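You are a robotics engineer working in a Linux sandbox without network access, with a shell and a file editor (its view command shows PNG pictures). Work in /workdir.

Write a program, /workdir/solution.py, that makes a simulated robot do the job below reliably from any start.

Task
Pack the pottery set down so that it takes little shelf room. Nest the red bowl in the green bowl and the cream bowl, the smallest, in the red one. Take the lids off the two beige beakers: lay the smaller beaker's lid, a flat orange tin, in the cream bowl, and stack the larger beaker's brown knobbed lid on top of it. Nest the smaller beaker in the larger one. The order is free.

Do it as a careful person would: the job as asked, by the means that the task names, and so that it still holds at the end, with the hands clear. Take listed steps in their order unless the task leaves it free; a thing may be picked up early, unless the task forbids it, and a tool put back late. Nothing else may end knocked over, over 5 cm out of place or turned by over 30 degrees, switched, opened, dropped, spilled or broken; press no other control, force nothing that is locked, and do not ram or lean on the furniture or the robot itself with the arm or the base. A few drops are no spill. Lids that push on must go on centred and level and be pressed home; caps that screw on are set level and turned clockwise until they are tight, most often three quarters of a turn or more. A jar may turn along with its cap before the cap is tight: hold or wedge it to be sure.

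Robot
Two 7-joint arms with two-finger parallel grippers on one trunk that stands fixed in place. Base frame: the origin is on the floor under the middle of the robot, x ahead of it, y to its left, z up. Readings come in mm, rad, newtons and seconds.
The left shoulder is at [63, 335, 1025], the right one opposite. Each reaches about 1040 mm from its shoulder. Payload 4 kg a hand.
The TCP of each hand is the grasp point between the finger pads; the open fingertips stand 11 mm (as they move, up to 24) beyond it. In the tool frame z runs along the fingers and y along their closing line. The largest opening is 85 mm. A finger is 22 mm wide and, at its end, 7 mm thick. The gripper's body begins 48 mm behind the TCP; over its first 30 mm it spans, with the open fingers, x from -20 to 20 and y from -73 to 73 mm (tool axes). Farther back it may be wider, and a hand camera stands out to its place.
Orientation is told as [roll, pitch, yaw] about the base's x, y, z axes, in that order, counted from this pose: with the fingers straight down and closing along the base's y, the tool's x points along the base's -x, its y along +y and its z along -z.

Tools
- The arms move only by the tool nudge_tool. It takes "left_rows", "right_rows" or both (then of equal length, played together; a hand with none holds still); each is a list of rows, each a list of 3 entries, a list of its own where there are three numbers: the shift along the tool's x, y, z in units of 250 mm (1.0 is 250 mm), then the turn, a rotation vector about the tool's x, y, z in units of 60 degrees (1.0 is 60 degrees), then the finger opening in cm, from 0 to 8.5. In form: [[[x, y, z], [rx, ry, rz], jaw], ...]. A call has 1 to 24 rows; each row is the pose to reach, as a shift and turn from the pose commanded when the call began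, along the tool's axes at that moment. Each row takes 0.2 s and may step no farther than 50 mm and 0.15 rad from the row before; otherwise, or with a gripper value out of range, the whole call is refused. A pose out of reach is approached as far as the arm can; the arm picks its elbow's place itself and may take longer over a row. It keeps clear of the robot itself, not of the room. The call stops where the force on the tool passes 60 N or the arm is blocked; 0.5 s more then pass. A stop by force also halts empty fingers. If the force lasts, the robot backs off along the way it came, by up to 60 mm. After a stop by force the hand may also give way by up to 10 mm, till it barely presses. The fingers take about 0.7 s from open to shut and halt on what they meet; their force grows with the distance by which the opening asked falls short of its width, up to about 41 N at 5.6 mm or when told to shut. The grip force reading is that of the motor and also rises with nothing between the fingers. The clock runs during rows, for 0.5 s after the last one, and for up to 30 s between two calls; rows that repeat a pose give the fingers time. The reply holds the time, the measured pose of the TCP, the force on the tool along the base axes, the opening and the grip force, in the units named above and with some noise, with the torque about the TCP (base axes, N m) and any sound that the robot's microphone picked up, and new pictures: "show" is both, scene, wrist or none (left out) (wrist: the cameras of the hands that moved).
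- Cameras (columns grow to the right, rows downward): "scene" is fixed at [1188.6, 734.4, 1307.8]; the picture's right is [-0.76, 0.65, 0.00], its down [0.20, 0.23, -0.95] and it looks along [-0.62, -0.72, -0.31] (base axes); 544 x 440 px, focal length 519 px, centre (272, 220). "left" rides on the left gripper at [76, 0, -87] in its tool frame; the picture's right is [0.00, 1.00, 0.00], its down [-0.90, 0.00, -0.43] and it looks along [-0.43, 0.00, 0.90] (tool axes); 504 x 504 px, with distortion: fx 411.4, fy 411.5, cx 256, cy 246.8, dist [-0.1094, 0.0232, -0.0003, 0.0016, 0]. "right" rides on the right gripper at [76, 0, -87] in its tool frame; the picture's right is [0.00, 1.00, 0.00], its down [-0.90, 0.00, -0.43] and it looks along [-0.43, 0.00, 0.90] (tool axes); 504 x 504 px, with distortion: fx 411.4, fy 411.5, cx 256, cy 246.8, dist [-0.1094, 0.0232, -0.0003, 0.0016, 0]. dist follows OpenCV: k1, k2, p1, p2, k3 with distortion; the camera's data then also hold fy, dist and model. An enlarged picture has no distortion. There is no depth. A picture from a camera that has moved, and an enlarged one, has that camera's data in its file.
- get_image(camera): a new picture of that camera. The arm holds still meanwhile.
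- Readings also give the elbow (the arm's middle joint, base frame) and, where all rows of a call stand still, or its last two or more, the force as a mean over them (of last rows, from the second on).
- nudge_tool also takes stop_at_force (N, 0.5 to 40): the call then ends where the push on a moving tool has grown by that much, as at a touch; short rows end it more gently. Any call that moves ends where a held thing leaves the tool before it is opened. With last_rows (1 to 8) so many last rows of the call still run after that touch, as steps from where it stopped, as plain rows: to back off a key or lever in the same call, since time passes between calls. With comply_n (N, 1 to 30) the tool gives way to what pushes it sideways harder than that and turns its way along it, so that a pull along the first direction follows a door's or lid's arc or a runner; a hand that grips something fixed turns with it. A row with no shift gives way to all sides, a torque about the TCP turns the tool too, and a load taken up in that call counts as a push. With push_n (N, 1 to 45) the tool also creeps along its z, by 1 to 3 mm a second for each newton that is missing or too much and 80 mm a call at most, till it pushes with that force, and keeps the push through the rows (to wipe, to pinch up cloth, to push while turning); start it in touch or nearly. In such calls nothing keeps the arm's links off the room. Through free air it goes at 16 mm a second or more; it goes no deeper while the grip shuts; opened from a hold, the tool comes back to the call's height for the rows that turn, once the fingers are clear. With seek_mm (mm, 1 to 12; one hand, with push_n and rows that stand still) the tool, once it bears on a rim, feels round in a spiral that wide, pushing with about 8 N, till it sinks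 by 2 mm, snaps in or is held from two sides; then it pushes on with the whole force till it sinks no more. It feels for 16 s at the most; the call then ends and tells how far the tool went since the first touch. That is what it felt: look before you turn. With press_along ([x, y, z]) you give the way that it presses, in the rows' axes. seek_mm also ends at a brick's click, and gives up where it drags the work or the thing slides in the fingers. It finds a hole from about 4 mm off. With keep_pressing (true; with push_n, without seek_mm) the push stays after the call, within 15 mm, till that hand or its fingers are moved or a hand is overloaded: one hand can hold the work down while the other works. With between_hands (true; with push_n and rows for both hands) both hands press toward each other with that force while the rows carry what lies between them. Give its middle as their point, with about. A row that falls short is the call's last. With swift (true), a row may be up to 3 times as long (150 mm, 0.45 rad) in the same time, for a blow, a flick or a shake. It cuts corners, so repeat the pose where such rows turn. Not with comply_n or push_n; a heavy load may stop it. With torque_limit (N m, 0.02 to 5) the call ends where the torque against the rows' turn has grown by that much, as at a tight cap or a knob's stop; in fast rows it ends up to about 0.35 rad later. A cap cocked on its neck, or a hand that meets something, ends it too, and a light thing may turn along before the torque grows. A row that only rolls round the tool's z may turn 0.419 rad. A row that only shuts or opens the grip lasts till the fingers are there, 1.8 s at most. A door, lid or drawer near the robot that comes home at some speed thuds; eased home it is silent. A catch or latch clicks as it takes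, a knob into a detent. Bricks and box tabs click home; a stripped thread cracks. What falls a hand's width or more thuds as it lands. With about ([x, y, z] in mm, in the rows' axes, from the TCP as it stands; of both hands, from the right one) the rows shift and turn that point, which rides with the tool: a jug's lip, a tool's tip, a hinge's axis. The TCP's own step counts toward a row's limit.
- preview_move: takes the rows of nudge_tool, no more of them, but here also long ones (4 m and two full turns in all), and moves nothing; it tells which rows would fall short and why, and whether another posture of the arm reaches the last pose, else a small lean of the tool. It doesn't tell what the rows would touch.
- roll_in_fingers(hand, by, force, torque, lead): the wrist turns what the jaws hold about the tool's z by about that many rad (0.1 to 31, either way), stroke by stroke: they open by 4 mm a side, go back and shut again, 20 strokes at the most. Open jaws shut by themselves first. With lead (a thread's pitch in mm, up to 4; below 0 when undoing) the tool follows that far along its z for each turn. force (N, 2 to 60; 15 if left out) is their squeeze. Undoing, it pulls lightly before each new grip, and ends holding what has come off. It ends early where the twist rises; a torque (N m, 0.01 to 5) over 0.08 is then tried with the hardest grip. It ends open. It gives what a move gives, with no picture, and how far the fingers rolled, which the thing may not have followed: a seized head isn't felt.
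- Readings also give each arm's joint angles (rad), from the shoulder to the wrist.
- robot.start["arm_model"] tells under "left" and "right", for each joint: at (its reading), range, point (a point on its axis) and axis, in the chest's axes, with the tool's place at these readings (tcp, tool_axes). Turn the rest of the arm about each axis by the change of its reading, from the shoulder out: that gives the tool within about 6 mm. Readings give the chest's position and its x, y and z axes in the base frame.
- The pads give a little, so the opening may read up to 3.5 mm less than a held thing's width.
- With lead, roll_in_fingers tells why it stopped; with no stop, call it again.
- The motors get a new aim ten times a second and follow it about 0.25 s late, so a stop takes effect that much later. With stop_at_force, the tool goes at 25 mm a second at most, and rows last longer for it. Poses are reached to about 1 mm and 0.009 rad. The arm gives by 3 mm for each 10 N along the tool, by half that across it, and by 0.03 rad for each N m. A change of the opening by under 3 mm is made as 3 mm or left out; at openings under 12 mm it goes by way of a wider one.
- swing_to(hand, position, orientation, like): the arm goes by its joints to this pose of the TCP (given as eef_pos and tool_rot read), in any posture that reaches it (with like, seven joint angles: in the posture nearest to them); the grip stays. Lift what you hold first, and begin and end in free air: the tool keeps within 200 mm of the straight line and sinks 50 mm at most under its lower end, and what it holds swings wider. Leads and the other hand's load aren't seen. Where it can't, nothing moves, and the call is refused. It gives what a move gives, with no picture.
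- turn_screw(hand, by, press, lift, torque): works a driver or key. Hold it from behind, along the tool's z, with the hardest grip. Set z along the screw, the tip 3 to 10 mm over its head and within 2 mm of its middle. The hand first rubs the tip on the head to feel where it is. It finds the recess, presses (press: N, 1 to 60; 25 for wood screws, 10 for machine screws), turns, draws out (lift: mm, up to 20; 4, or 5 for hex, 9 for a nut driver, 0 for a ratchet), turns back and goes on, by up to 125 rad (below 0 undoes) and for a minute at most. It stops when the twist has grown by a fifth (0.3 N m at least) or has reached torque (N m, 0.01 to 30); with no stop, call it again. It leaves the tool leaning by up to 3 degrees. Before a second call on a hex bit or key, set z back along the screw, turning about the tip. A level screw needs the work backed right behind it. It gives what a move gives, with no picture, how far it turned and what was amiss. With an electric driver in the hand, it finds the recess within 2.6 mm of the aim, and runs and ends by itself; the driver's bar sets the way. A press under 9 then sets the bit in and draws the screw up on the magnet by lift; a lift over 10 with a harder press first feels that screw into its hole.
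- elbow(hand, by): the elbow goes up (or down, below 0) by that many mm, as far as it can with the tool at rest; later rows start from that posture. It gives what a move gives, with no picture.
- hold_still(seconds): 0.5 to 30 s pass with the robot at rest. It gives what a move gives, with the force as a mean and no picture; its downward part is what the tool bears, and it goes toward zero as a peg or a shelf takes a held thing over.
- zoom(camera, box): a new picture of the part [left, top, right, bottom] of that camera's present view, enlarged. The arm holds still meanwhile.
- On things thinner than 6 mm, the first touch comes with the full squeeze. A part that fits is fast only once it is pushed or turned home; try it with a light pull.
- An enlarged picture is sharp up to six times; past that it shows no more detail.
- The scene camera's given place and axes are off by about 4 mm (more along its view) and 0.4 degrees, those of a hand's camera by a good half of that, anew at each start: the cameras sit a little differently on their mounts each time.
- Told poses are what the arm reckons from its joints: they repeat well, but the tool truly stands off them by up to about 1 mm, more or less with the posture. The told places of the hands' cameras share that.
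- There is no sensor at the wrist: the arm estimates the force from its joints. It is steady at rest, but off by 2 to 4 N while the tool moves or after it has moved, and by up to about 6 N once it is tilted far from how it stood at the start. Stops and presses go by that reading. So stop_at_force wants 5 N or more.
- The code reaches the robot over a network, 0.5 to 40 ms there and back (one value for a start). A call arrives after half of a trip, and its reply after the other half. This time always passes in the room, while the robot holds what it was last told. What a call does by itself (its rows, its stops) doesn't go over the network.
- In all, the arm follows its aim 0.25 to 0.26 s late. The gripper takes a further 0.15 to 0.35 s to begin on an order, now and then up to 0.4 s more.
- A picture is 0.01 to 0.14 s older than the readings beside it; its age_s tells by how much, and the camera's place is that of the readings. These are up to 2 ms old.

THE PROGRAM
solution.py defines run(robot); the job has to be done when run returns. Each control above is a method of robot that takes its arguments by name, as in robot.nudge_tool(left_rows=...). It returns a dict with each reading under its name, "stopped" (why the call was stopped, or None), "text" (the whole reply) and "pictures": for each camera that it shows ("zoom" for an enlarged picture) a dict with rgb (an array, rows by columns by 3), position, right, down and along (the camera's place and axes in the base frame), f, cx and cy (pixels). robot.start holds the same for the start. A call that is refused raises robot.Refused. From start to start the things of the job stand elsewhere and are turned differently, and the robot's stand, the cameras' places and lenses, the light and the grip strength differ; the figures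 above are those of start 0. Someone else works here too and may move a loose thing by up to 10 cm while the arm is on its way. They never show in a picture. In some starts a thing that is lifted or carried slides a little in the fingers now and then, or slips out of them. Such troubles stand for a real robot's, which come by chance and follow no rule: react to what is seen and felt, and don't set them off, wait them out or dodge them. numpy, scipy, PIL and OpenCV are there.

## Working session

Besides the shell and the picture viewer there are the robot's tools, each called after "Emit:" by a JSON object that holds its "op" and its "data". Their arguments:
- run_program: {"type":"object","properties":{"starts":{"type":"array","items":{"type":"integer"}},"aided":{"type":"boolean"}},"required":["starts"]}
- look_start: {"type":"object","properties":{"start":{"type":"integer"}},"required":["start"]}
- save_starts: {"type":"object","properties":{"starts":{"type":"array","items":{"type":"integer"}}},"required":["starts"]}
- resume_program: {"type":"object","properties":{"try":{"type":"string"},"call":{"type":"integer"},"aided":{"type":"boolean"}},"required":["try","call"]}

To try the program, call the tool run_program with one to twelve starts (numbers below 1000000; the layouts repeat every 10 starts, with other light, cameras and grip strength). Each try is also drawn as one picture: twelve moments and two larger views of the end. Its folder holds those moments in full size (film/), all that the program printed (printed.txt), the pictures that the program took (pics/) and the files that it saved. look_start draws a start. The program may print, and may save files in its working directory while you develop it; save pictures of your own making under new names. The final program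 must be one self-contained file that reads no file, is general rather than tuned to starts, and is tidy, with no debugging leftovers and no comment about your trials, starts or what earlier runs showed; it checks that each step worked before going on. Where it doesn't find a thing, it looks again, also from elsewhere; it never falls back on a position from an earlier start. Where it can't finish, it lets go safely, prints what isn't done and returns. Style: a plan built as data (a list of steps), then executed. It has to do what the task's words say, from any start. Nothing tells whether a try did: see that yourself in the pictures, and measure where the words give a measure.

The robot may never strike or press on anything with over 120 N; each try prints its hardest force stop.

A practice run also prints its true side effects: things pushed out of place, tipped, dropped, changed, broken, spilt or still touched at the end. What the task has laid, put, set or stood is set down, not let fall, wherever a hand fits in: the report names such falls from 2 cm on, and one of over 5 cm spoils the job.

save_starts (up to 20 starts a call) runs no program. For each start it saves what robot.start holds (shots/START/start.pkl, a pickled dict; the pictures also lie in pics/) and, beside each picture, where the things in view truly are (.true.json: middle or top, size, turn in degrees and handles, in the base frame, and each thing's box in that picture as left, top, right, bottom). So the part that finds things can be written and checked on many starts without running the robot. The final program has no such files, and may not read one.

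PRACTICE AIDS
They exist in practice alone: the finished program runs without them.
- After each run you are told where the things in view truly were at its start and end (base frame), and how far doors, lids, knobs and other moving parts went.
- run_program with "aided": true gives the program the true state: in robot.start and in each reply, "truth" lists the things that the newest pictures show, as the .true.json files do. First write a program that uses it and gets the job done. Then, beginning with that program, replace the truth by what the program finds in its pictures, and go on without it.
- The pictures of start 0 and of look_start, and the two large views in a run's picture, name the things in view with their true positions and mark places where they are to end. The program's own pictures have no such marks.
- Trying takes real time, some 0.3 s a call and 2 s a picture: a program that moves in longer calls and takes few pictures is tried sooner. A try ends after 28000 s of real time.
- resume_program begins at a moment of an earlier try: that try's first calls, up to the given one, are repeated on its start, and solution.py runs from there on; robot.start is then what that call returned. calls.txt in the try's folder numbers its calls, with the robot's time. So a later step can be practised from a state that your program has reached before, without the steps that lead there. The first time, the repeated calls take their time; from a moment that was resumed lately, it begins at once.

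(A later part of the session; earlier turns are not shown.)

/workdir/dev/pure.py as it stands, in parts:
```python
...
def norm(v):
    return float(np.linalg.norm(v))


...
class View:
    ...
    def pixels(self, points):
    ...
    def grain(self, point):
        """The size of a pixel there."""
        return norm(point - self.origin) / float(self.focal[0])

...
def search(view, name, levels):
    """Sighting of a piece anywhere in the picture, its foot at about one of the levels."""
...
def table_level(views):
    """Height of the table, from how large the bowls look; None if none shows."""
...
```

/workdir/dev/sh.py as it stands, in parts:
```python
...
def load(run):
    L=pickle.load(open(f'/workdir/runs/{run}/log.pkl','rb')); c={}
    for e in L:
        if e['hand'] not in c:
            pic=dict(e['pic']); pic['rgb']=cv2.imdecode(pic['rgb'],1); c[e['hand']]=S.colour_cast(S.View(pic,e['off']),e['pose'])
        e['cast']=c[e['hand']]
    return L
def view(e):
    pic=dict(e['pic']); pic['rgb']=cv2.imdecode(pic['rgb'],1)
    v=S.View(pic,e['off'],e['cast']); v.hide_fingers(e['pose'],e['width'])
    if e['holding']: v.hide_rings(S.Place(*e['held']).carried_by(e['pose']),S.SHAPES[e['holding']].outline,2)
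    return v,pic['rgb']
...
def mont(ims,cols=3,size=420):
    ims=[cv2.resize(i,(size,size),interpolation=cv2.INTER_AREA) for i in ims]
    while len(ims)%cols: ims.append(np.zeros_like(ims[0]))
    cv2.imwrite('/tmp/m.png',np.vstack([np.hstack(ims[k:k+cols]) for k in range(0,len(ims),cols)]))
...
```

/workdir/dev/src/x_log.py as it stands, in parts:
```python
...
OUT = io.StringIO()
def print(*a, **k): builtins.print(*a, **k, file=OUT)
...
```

View /tmp/m.png

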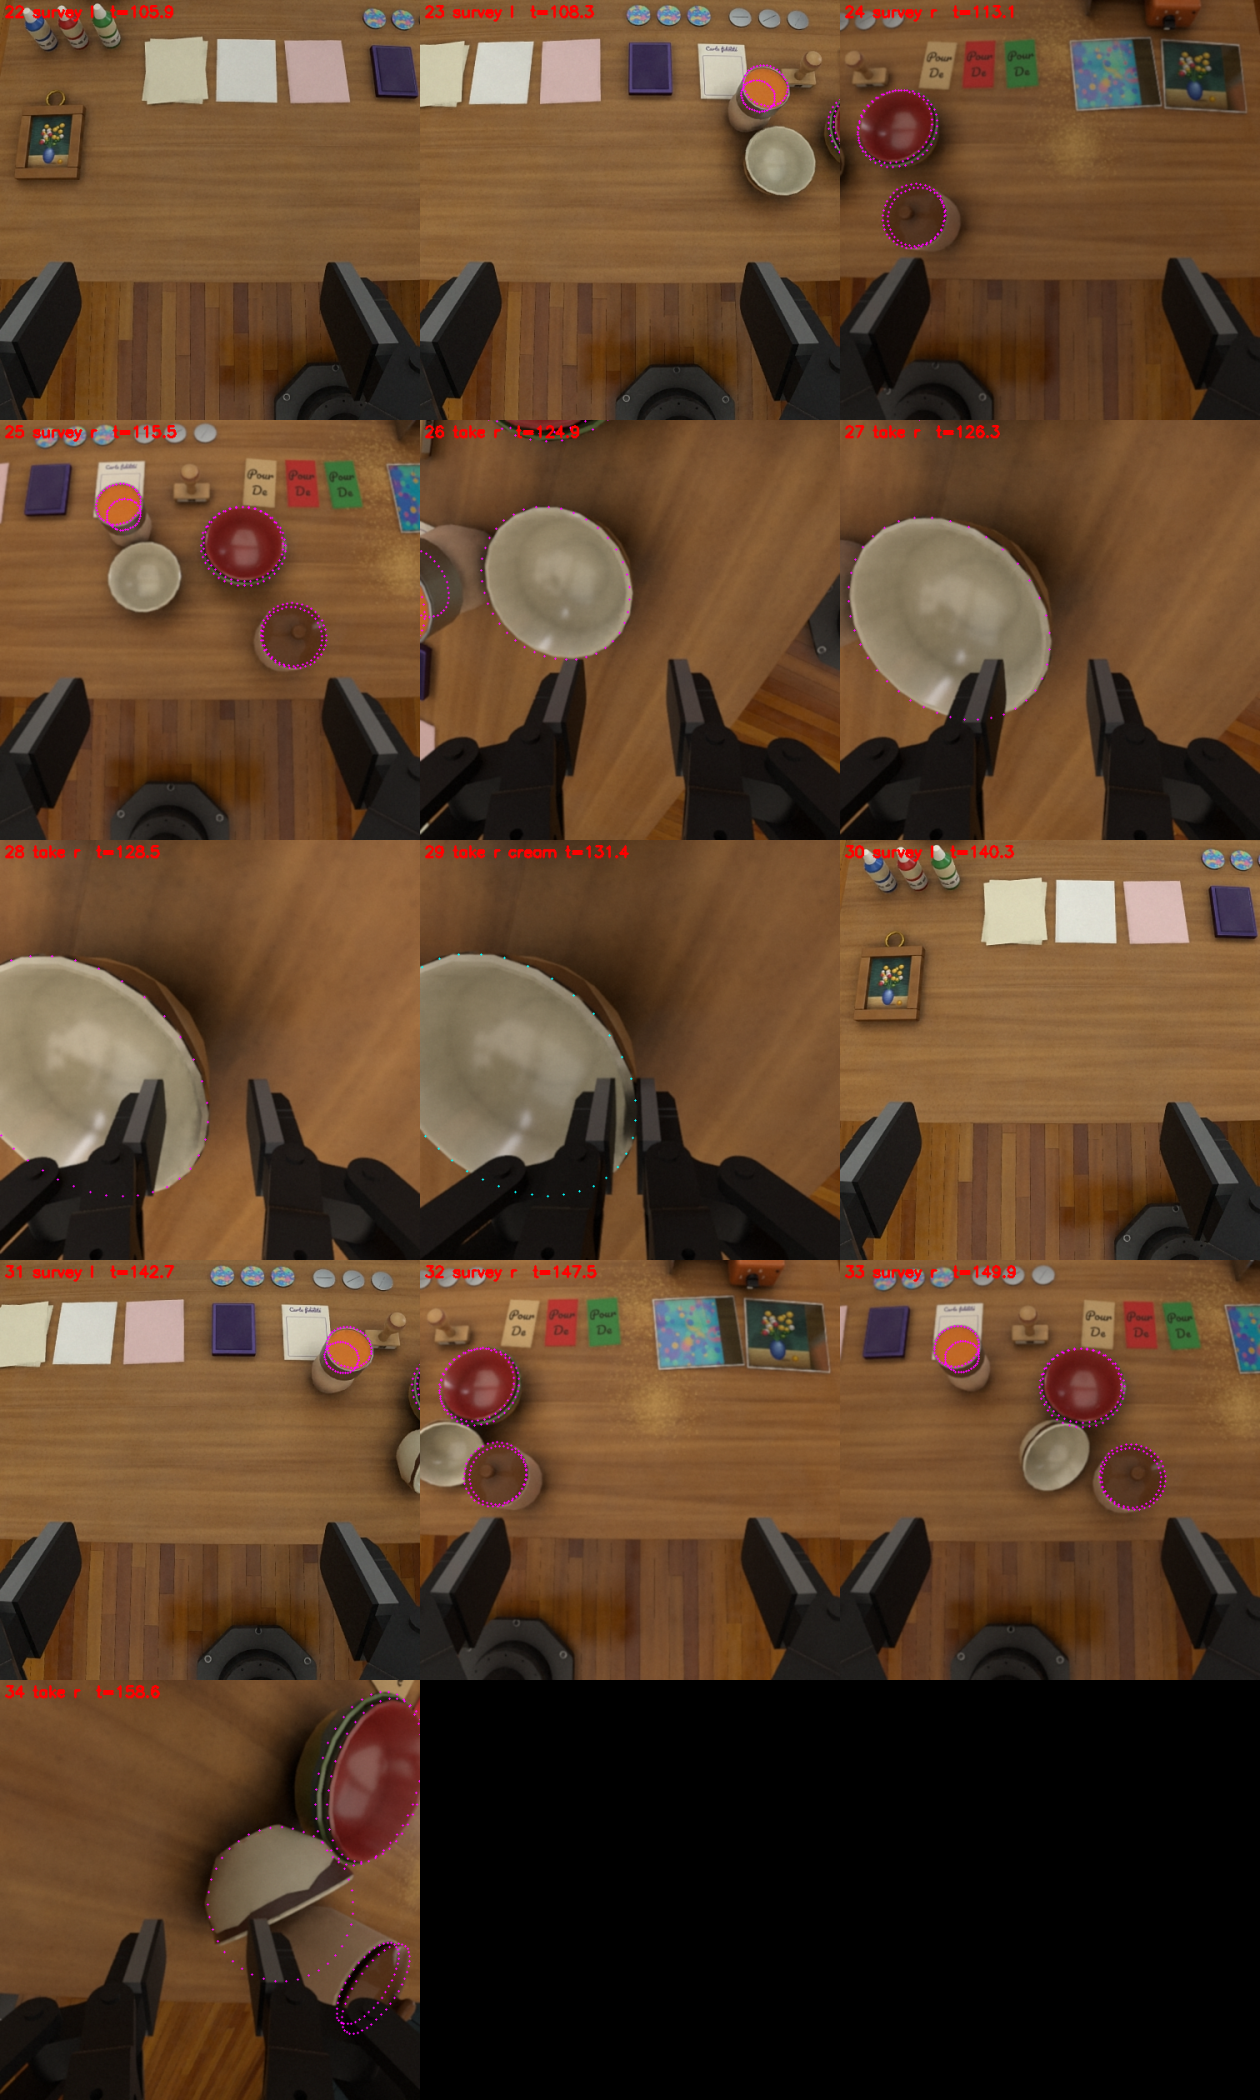

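```bash
cd /workdir/dev; cat > d7.py <<'E'
import sys,pickle,glob,numpy as np,collections
cnt=collections.Counter()
for pre in sys.argv[1:]:
  for f in sorted(glob.glob(f'/workdir/runs/{pre}*/log.pkl')):
    L=pickle.load(open(f,'rb')); out=[]
    for i,(a,b) in enumerate(zip(L,L[1:])):
        h=b['holding']
        if h and h in a['now'] and h in b['now'] and b['kind']!='lower':
            loc=lambda e:(np.array(e['now'][h]['centre'])-e['pose'][0])@e['pose'][1]
            if a['holding']==h:
                d=b['pose'][1]@(loc(b)-loc(a)); cnt[h]+=1
                if np.linalg.norm(d)>1.5: out.append(f"{h}#{i+1} {np.round(d).astype(int)} w{a['width']}>{b['width']}")
            else:
                d=b['pose'][1]@(loc(b)-loc(a))
                if abs(d[2])>3.5: out.append(f"{h}#{i+1}lift {np.round(d).astype(int)} w{b['width']}")
        if a['holding'] and not h and b['kind']=='survey': out.append(f"{a['holding']} OUT w{a['width']}")
    if out: print(f.split('/')[3],'; '.join(out))
print(cnt)
E
python3 d7.py 015 017 022 023 024
```

```text
015_start0 cream#21lift [-9 -1 -9] w3.5; cream#29lift [ -5   0 -16] w4.5; small#65 [ 1  1 -3] w55.5>54.8
015_start3 red OUT w4.8; cream#24 [ 0 -1 -6] w3.5>3.5; cream#25 [ 0  0 -3] w3.5>4.0; small#48 [-1  0 -5] w55.2>54.0
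015_start4 cream#17 [-1  0 -1] w3.6>3.6
015_start5 cream#16 [ 1  0 -4] w3.6>3.6; small#41 [ 2  0 -2] w56.7>55.5
015_start6 cream OUT w3.6; cream#24 [  0  -7 -20] w3.6>4.0; cream#25 [-1 -2 -5] w4.0>4.0; lid#40 [ 0 -1 -4] w19.2>19.2
015_start9 red#8 [ 0  0 -6] w3.6>4.0
017_start11 cream#22 [-1 -1 -1] w7.3>7.3
017_start12 tin#24 [ 0 -1 -1] w70.0>70.0
017_start14 cream#16 [ 1 -1 -2] w3.5>3.5
017_start15 small#55 [-7  1 -2] w56.6>56.2; cream#77lift [-2 -5 -7] w8.0
017_start19 red#8 [-1  2 -8] w3.5>3.8; red#9 [-1  0 -2] w3.8>3.8
022_start47 red#8 [-1 -1 -1] w5.2>5.2; cream#17 [-1  0 -1] w6.0>4.4; small#40 [-1  0 -3] w55.2>54.5
022_start55 cream#16 [ 1  1 -1] w3.6>3.6
022_start92 cream#15lift [-4 -3 -6] w3.6
022_start96 red#13lift [-6 -3 -5] w4.8
023_start23 cream#22 [ 1  1 -1] w3.5>3.5
023_start48 cream#17 [-2  4 -4] w8.3>7.3
023_start71 cream#16 [ 0 -1 -1] w4.3>4.3
023_start76 lid#38 [ 0  0 -6] w19.1>19.1; small OUT w55.2
023_start77 red#8 [ 0 -1 -3] w4.3>3.5; small#40 [ 0  0 -3] w55.1>54.5
023_start88 cream OUT w8.4
023_start91 cream#15lift [-3 -6 -6] w5.3; small OUT w57.1
024_start100 red#7lift [  3  -9 -12] w3.6; red OUT w3.6; red#16 [ 0 -1 -8] w3.6>4.1; cream OUT w7.2
024_start101 cream#21lift [-3 -5 -6] w5.1
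024_start102 red#21lift [-3  3 -4] w3.9; red#33lift [-8  2 -7] w3.9; red#45lift [-8 -3 -5] w3.9; red#51lift [-5  7 -6] w3.9; red#57lift [-10   4  -5] w3.9; red#75lift [-6 -6 -6] w3.9; red#87lift [-2 13 -8] w3.9; red#93lift [-1 -9 -6] w3.9; red#123lift [ 3 -4  4] w9.7; red#147lift [ 3 -8 -4] w3.9
024_start103 cream#22 [-1  0 -8] w3.6>4.0; small OUT w55.3
024_start104 red#14 [-2  1 -1] w6.4>6.4; red#15 [-1 -2  0] w6.4>6.4
024_start105 cream#16 [ 0  0 -9] w3.6>4.0; cream#17 [-3 -1 -6] w4.0>4.4; cream#23lift [ -4   0 -11] w4.0; small#46 [ 0  0 -3] w57.2>55.7
024_start106 small#46 [ 0  1 -4] w55.4>53.8
024_start108 cream#23lift [-4 -2 -4] w3.8
024_start110 red#8 [-1 -1 -2] w5.2>4.4; cream OUT w8.0; cream OUT w8.4
024_start111 cream#15lift [-4 -5 -6] w5.0
Counter({'red': 111, 'lid': 106, 'cream': 102, 'tin': 102, 'small': 99})
```

```bash
cd /workdir/dev; python3 sh.py 024_start102 0 1 2 3 4 5 | cut -c1-250; cat > /tmp/t.py <<'E'
import sys; sys.path.insert(0,'/workdir/dev')
from sh import *
L=load('024_start102')
views=[view(e)[0] for e in L[:4]]
levels = views[0].origin[2] + np.arange(-800, -300, 20)
for n in ('green','red','cream'):
    for i,v in enumerate(views):
        s=S.search(v,n,levels)
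        print(n,i,s and (np.round(s.place.foot,1),round(s.match,2),round(s.seen,2),round(s.place.tilt,1)))
print(S.table_level(views))
for e in L[:12]: print(e['kind'],e['table'],np.round(e['off']@e['pose'][1],1))
E
python3 /tmp/t.py
```

```text
0 survey [ 581.  455. 1279.] {'red': [656, 128, 878], 'green': [812, -158, 878], 'cream': [625, 341, 878], 'tin': [827, 78, 935], 'lid': [798, -320, 964], 'small': [827, 78, 885], 'large': [798, -320, 897]}
1 survey [ 583.  165. 1279.] {'red': [656, 128, 878], 'green': [812, -158, 878], 'cream': [625, 341, 878], 'tin': [827, 78, 935], 'lid': [798, -320, 964], 'small': [827, 78, 885], 'large': [798, -320, 897]}
2 survey [ 582. -454. 1280.] {'red': [656, 128, 878], 'green': [812, -158, 878], 'cream': [625, 341, 878], 'tin': [827, 78, 935], 'lid': [798, -320, 964], 'small': [827, 78, 885], 'large': [798, -320, 897]}
3 survey [ 582. -164. 1280.] {'red': [656, 128, 878], 'green': [812, -158, 878], 'cream': [625, 341, 878], 'tin': [827, 78, 935], 'lid': [798, -320, 964], 'small': [827, 78, 885], 'large': [798, -320, 897]}
4 take [ 590.   76. 1023.] {'red': [656, 128, 878], 'green': [812, -158, 878], 'cream': [625, 341, 878], 'tin': [827, 78, 935], 'lid': [798, -320, 964], 'small': [827, 78, 885], 'large': [798, -320, 897]}
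5 take [600.  86. 957.] {'red': [671, 70, 878], 'green': [812, -158, 878], 'cream': [625, 341, 878], 'tin': [827, 78, 935], 'lid': [798, -320, 964], 'small': [827, 78, 885], 'large': [798, -320, 897]}
green 0 None
green 1 (array([ 821.3, -163.7,  833.1]), 1.0, np.float64(0.56), 0.6)
green 2 (array([ 812.9, -155.1,  846. ]), 1.0, np.float64(0.75), 1.1)
green 3 (array([ 810. , -157.1,  848.3]), 1.0, np.float64(1.0), 0.4)
red 0 None
red 1 (array([657.9, 129.4, 850.9]), 1.0, np.float64(1.0), 0.2)
red 2 None
red 3 (array([653.2, 127.2, 851.5]), 1.0, np.float64(0.68), 1.7)
cream 0 (array([627.3, 342.5, 851.1]), 1.0, np.float64(0.96), 0.1)
cream 1 (array([627.5, 341.5, 852.4]), 1.0, np.float64(0.78), 0.3)
cream 2 None
cream 3 None
833.1291842079066
survey None [1.2 3.  1.4]
survey None [1.2 3.  1.4]
survey None [ 2.  -0.4 -2.8]
survey None [ 2.  -0.4 -2.8]
take 833.1291842079066 [ 2.  -0.4 -2.8]
take 833.1291842079066 [ 2.  -0.4 -2.8]
survey 833.1291842079066 [1.2 3.  1.4]
survey 833.1291842079066 [1.2 3.  1.4]
survey 833.1291842079066 [ 2.  -0.4 -2.8]
survey 833.1291842079066 [ 2.  -0.4 -2.8]
take 833.1291842079066 [ 2.  -0.4 -2.8]
take 833.1291842079066 [ 2.  -0.4 -2.8]
```

View /tmp/m.png

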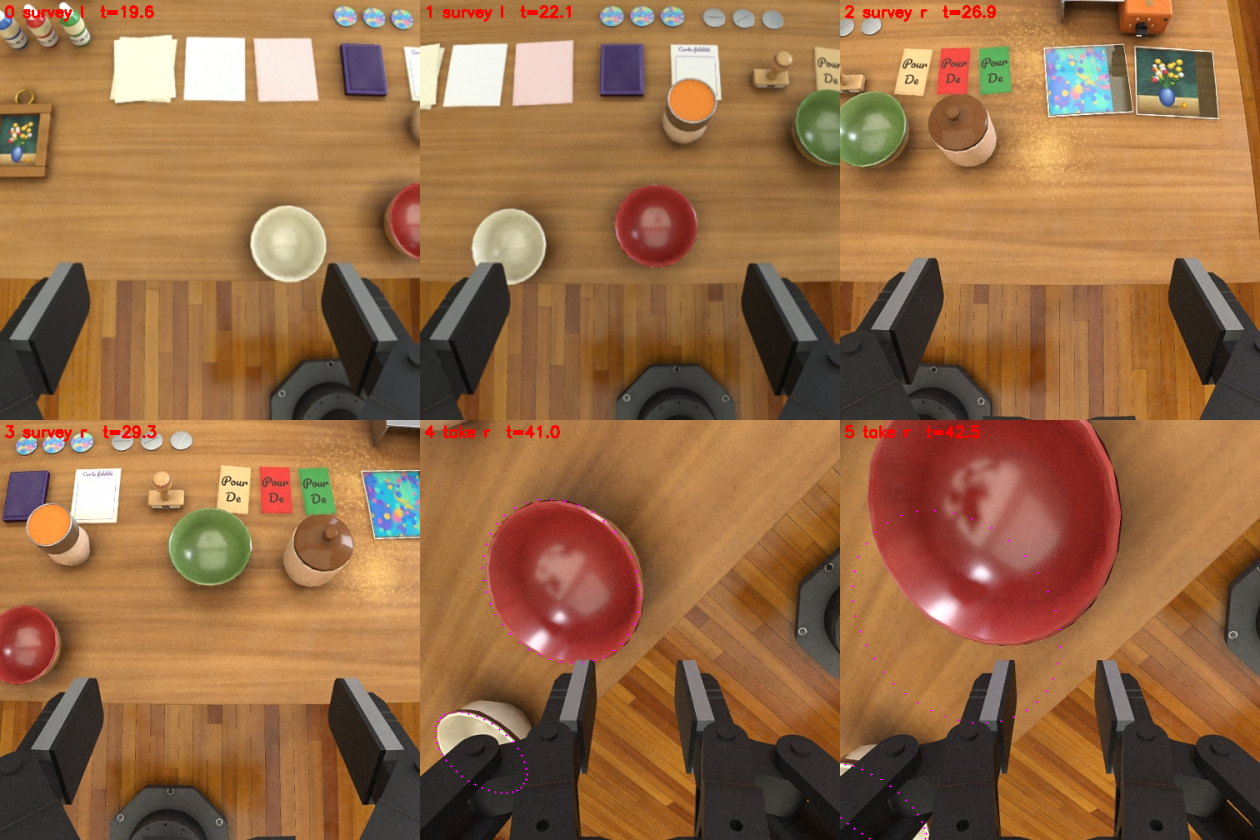

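```bash
cd /workdir/dev; cat > /tmp/t.py <<'E'
import sys; sys.path.insert(0,'/workdir/dev')
from sh import *
ims=[]
for run,idx,n in (('023_start76',range(46,57),'small'),('024_start103',range(46,57),'small'),('024_start110',range(30,48),'cream')):
    L=load(run)
    for i in idx:
        e=L[i]
        if n not in e['now']: continue
        v,rgb=view(e); c=np.array(e['now'][n]['centre']); px=v.pixels(c[None])[0]; r=int((60 if n=='small' else 85)/v.grain(c))
        if not (20<px[0]<484 and 20<px[1]<484): continue
        big=cv2.copyMakeBorder(rgb[...,::-1],300,300,300,300,0); x,y=int(px[0])+300,int(px[1])+300
        im=cv2.resize(big[y-r:y+r,x-r:x+r],(250,250),interpolation=cv2.INTER_CUBIC); cv2.putText(im,f'{run[-3:]} {i}',(3,15),0,.5,(0,0,255),1); ims.append(im)
    print(e['truth'][n])
mont(ims[:20],5,250)
E
python3 /tmp/t.py
```

```text
{'name': 'bisque beaker', 'centre': [704.0, 83.0, 880.0], 'size': [72.0, 62.0, 70.0], 'yaw': 47.0, 'tilt': 97, 'foot_top_z': [830.0, 931.0]}
{'name': 'bisque beaker', 'centre': [708.0, -352.0, 880.0], 'size': [72.0, 62.0, 70.0], 'yaw': 153.0, 'tilt': 97, 'foot_top_z': [830.0, 931.0]}
{'name': 'stoneware bowl', 'centre': [707.0, -163.0, 889.0], 'size': [110.0, 110.0, 56.0], 'yaw': -45.0, 'tilt': 51, 'foot_top_z': [821.0, 956.0]}
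```

View /tmp/m.png

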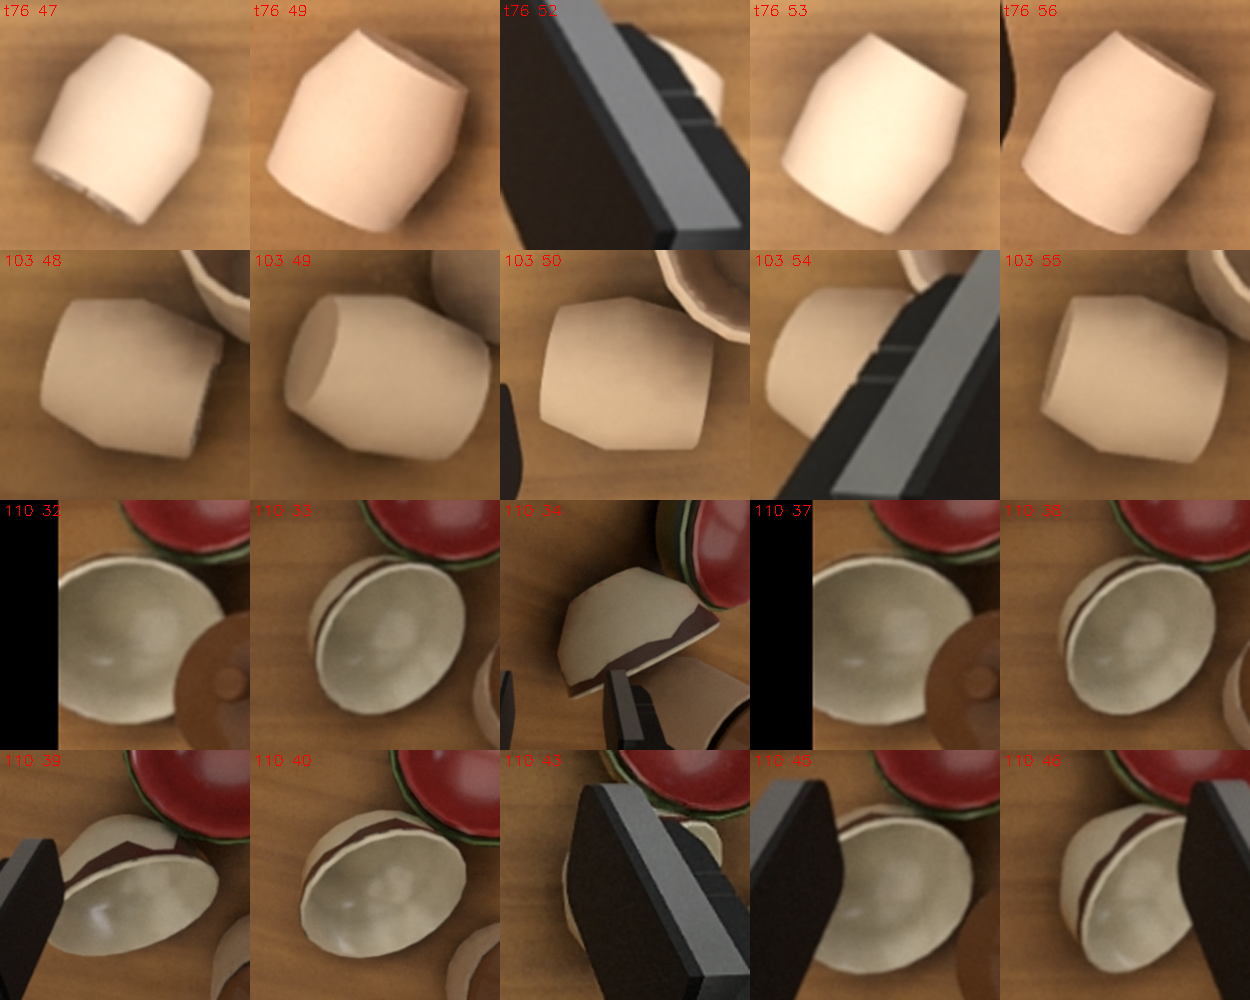

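```bash
cd /workdir/dev; cp -r src src_v1; cat ed.py; cat ev.py; python3 - <<'E'
import pickle
s=pickle.load(open('/workdir/shots/0/start.pkl','rb'))
import numpy as np
print(np.degrees(s['arm_model']['left']['range']))
E
```

```text
def sub(p,*pairs):
    s=open('/workdir/dev/src/'+p).read()
    for a,b in pairs:
        if isinstance(a,tuple):
            i=s.index(a[0]); j=s.index(a[1],i); s=s[:i]+b+s[j:]
        else:
            assert s.count(a)==1,(p,a,s.count(a)); s=s.replace(a,b)
    open('/workdir/dev/src/'+p,'w').write(s)
"""python3 ev.py mode runs... : mode in at, held, survey"""
from sh import *
import glob,os,multiprocessing as mp
cv2.setNumThreads(1)
def tplace(T,n): return S.Place(np.array(T[n]['centre'])-S.SHAPES[n].height/2*S.UP)
def err(T,n,p): return p.at(S.SHAPES[n].height/2)-np.array(T[n]['centre'])
def tscene(e):
    sc=S.Scene(); sc.table=850.
    for n in S.SHAPES:
        if n in e['truth'] and n!=e['holding']: sc.note(n,tplace(e['truth'],n))
    return sc
def at(r):
    out=[]; L=load(r); rng=np.random.default_rng(1)
    for i,e in enumerate(L[:85]):
        if e['kind'] not in('take','bring','release','inspect') or (e['kind']=='take' and e['holding']) or (e['kind']=='bring' and L[i+1]['kind']=='lower'): continue
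        v=None; sc0=tscene(e)
        for n in sc0.places:
            if n not in e['now'] or sc0.above(n) or e['now'][n]['tilt']>20: continue
            if n=='large' and 'small' in sc0.pile(n): continue
            if v is None: v,_=view(e)
            top=sc0.top(n); 
            if S.norm(top-v.origin)>330 or v.share(top,S.SHAPES[n].radius)<0.25: continue
            sc=tscene(e); sc.places[n].foot+=rng.normal(size=3)*[2,2,1]
            ok=sc.update(v,n); out.append((n+('/p' if len(sc0.pile(n))>1 else ''),r,i,err(e['truth'],n,sc.places[n]) if ok else None,v.share(top,S.SHAPES[n].radius)))
    return out
def held(r):
    out=[]; L=load(r)
    for i,e in enumerate(L[:85]):
        n=e['holding']
        if not n or n not in e['now']: continue
        if L[i-1]['holding']!=n: last=S.Place(*e['gripped'])
        pic=dict(e['pic']); pic['rgb']=cv2.imdecode(pic['rgb'],1); v=S.View(pic,e['off'],e['cast']); v.hide_fingers(e['pose'],e['width'])
        s=S.find_held(v,n,e['pose'],S.Place(*e['gripped']).carried_by(e['pose']),last.carried_by(e['pose']))
        if s: last=s.place.seen_from(e['pose'])
        out.append((n,r,i,s and err(e['truth'],n,s.place),s and s.match))
    return out
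def survey(r):
    out=[]; L=load(r); i=0; k=0
    while i<len(L)-3 and k<3:
        if all(e['kind']=='survey' for e in L[i:i+4]) and (i==0 or L[i-1]['kind']!='survey'):
            sc=S.Scene()
            if i:
                sc=scene(L[i])
            sc.read_survey([view(e)[0] for e in L[i:i+4]]); T=L[i+3]['truth']; k+=1
            out+=[(n,r,i,err(T,n,sc.places[n]) if n in sc.places else None,0) for n in S.SHAPES if n in T and T[n]['tilt']<30]
        i+=1
    return out
if __name__=='__main__':
    runs=[os.path.basename(os.path.dirname(p)) for a in sys.argv[2:] for p in sorted(glob.glob(f'/workdir/runs/{a}*/log.pkl'))]
    with mp.Pool(2) as P: R=sum(P.map(globals()[sys.argv[1]],runs,1),[])
    lim={'at':4.5,'held':6,'survey':8}[sys.argv[1]]
    for n in sorted({x[0] for x in R}):
        X=[x for x in R if x[0]==n]; E=np.array([x[3] for x in X if x[3] is not None]); bad=[x for x in X if x[3] is None or S.norm(x[3])>lim]
        print(f'{n:8} n {len(X)} lost {len(X)-len(E)} mean {np.round(E.mean(0),1)} rms {np.round(np.sqrt((E**2).mean(0)),1)} bad {len(bad)}:',*[f"{x[1].replace('_start','/')}#{x[2]}"+('' if x[3] is None else '('+','.join('%.0f'%q for q in x[3])+')') for x in bad[:7]])
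[[-175.00021824  175.00021824]
 [-125.99972169  125.99972169]
 [-175.00021824  175.00021824]
 [   2.00019566  145.00014809]
 [-175.00021824  175.00021824]
 [-117.0002736   117.0002736 ]
 [-175.00021824  175.00021824]]
```

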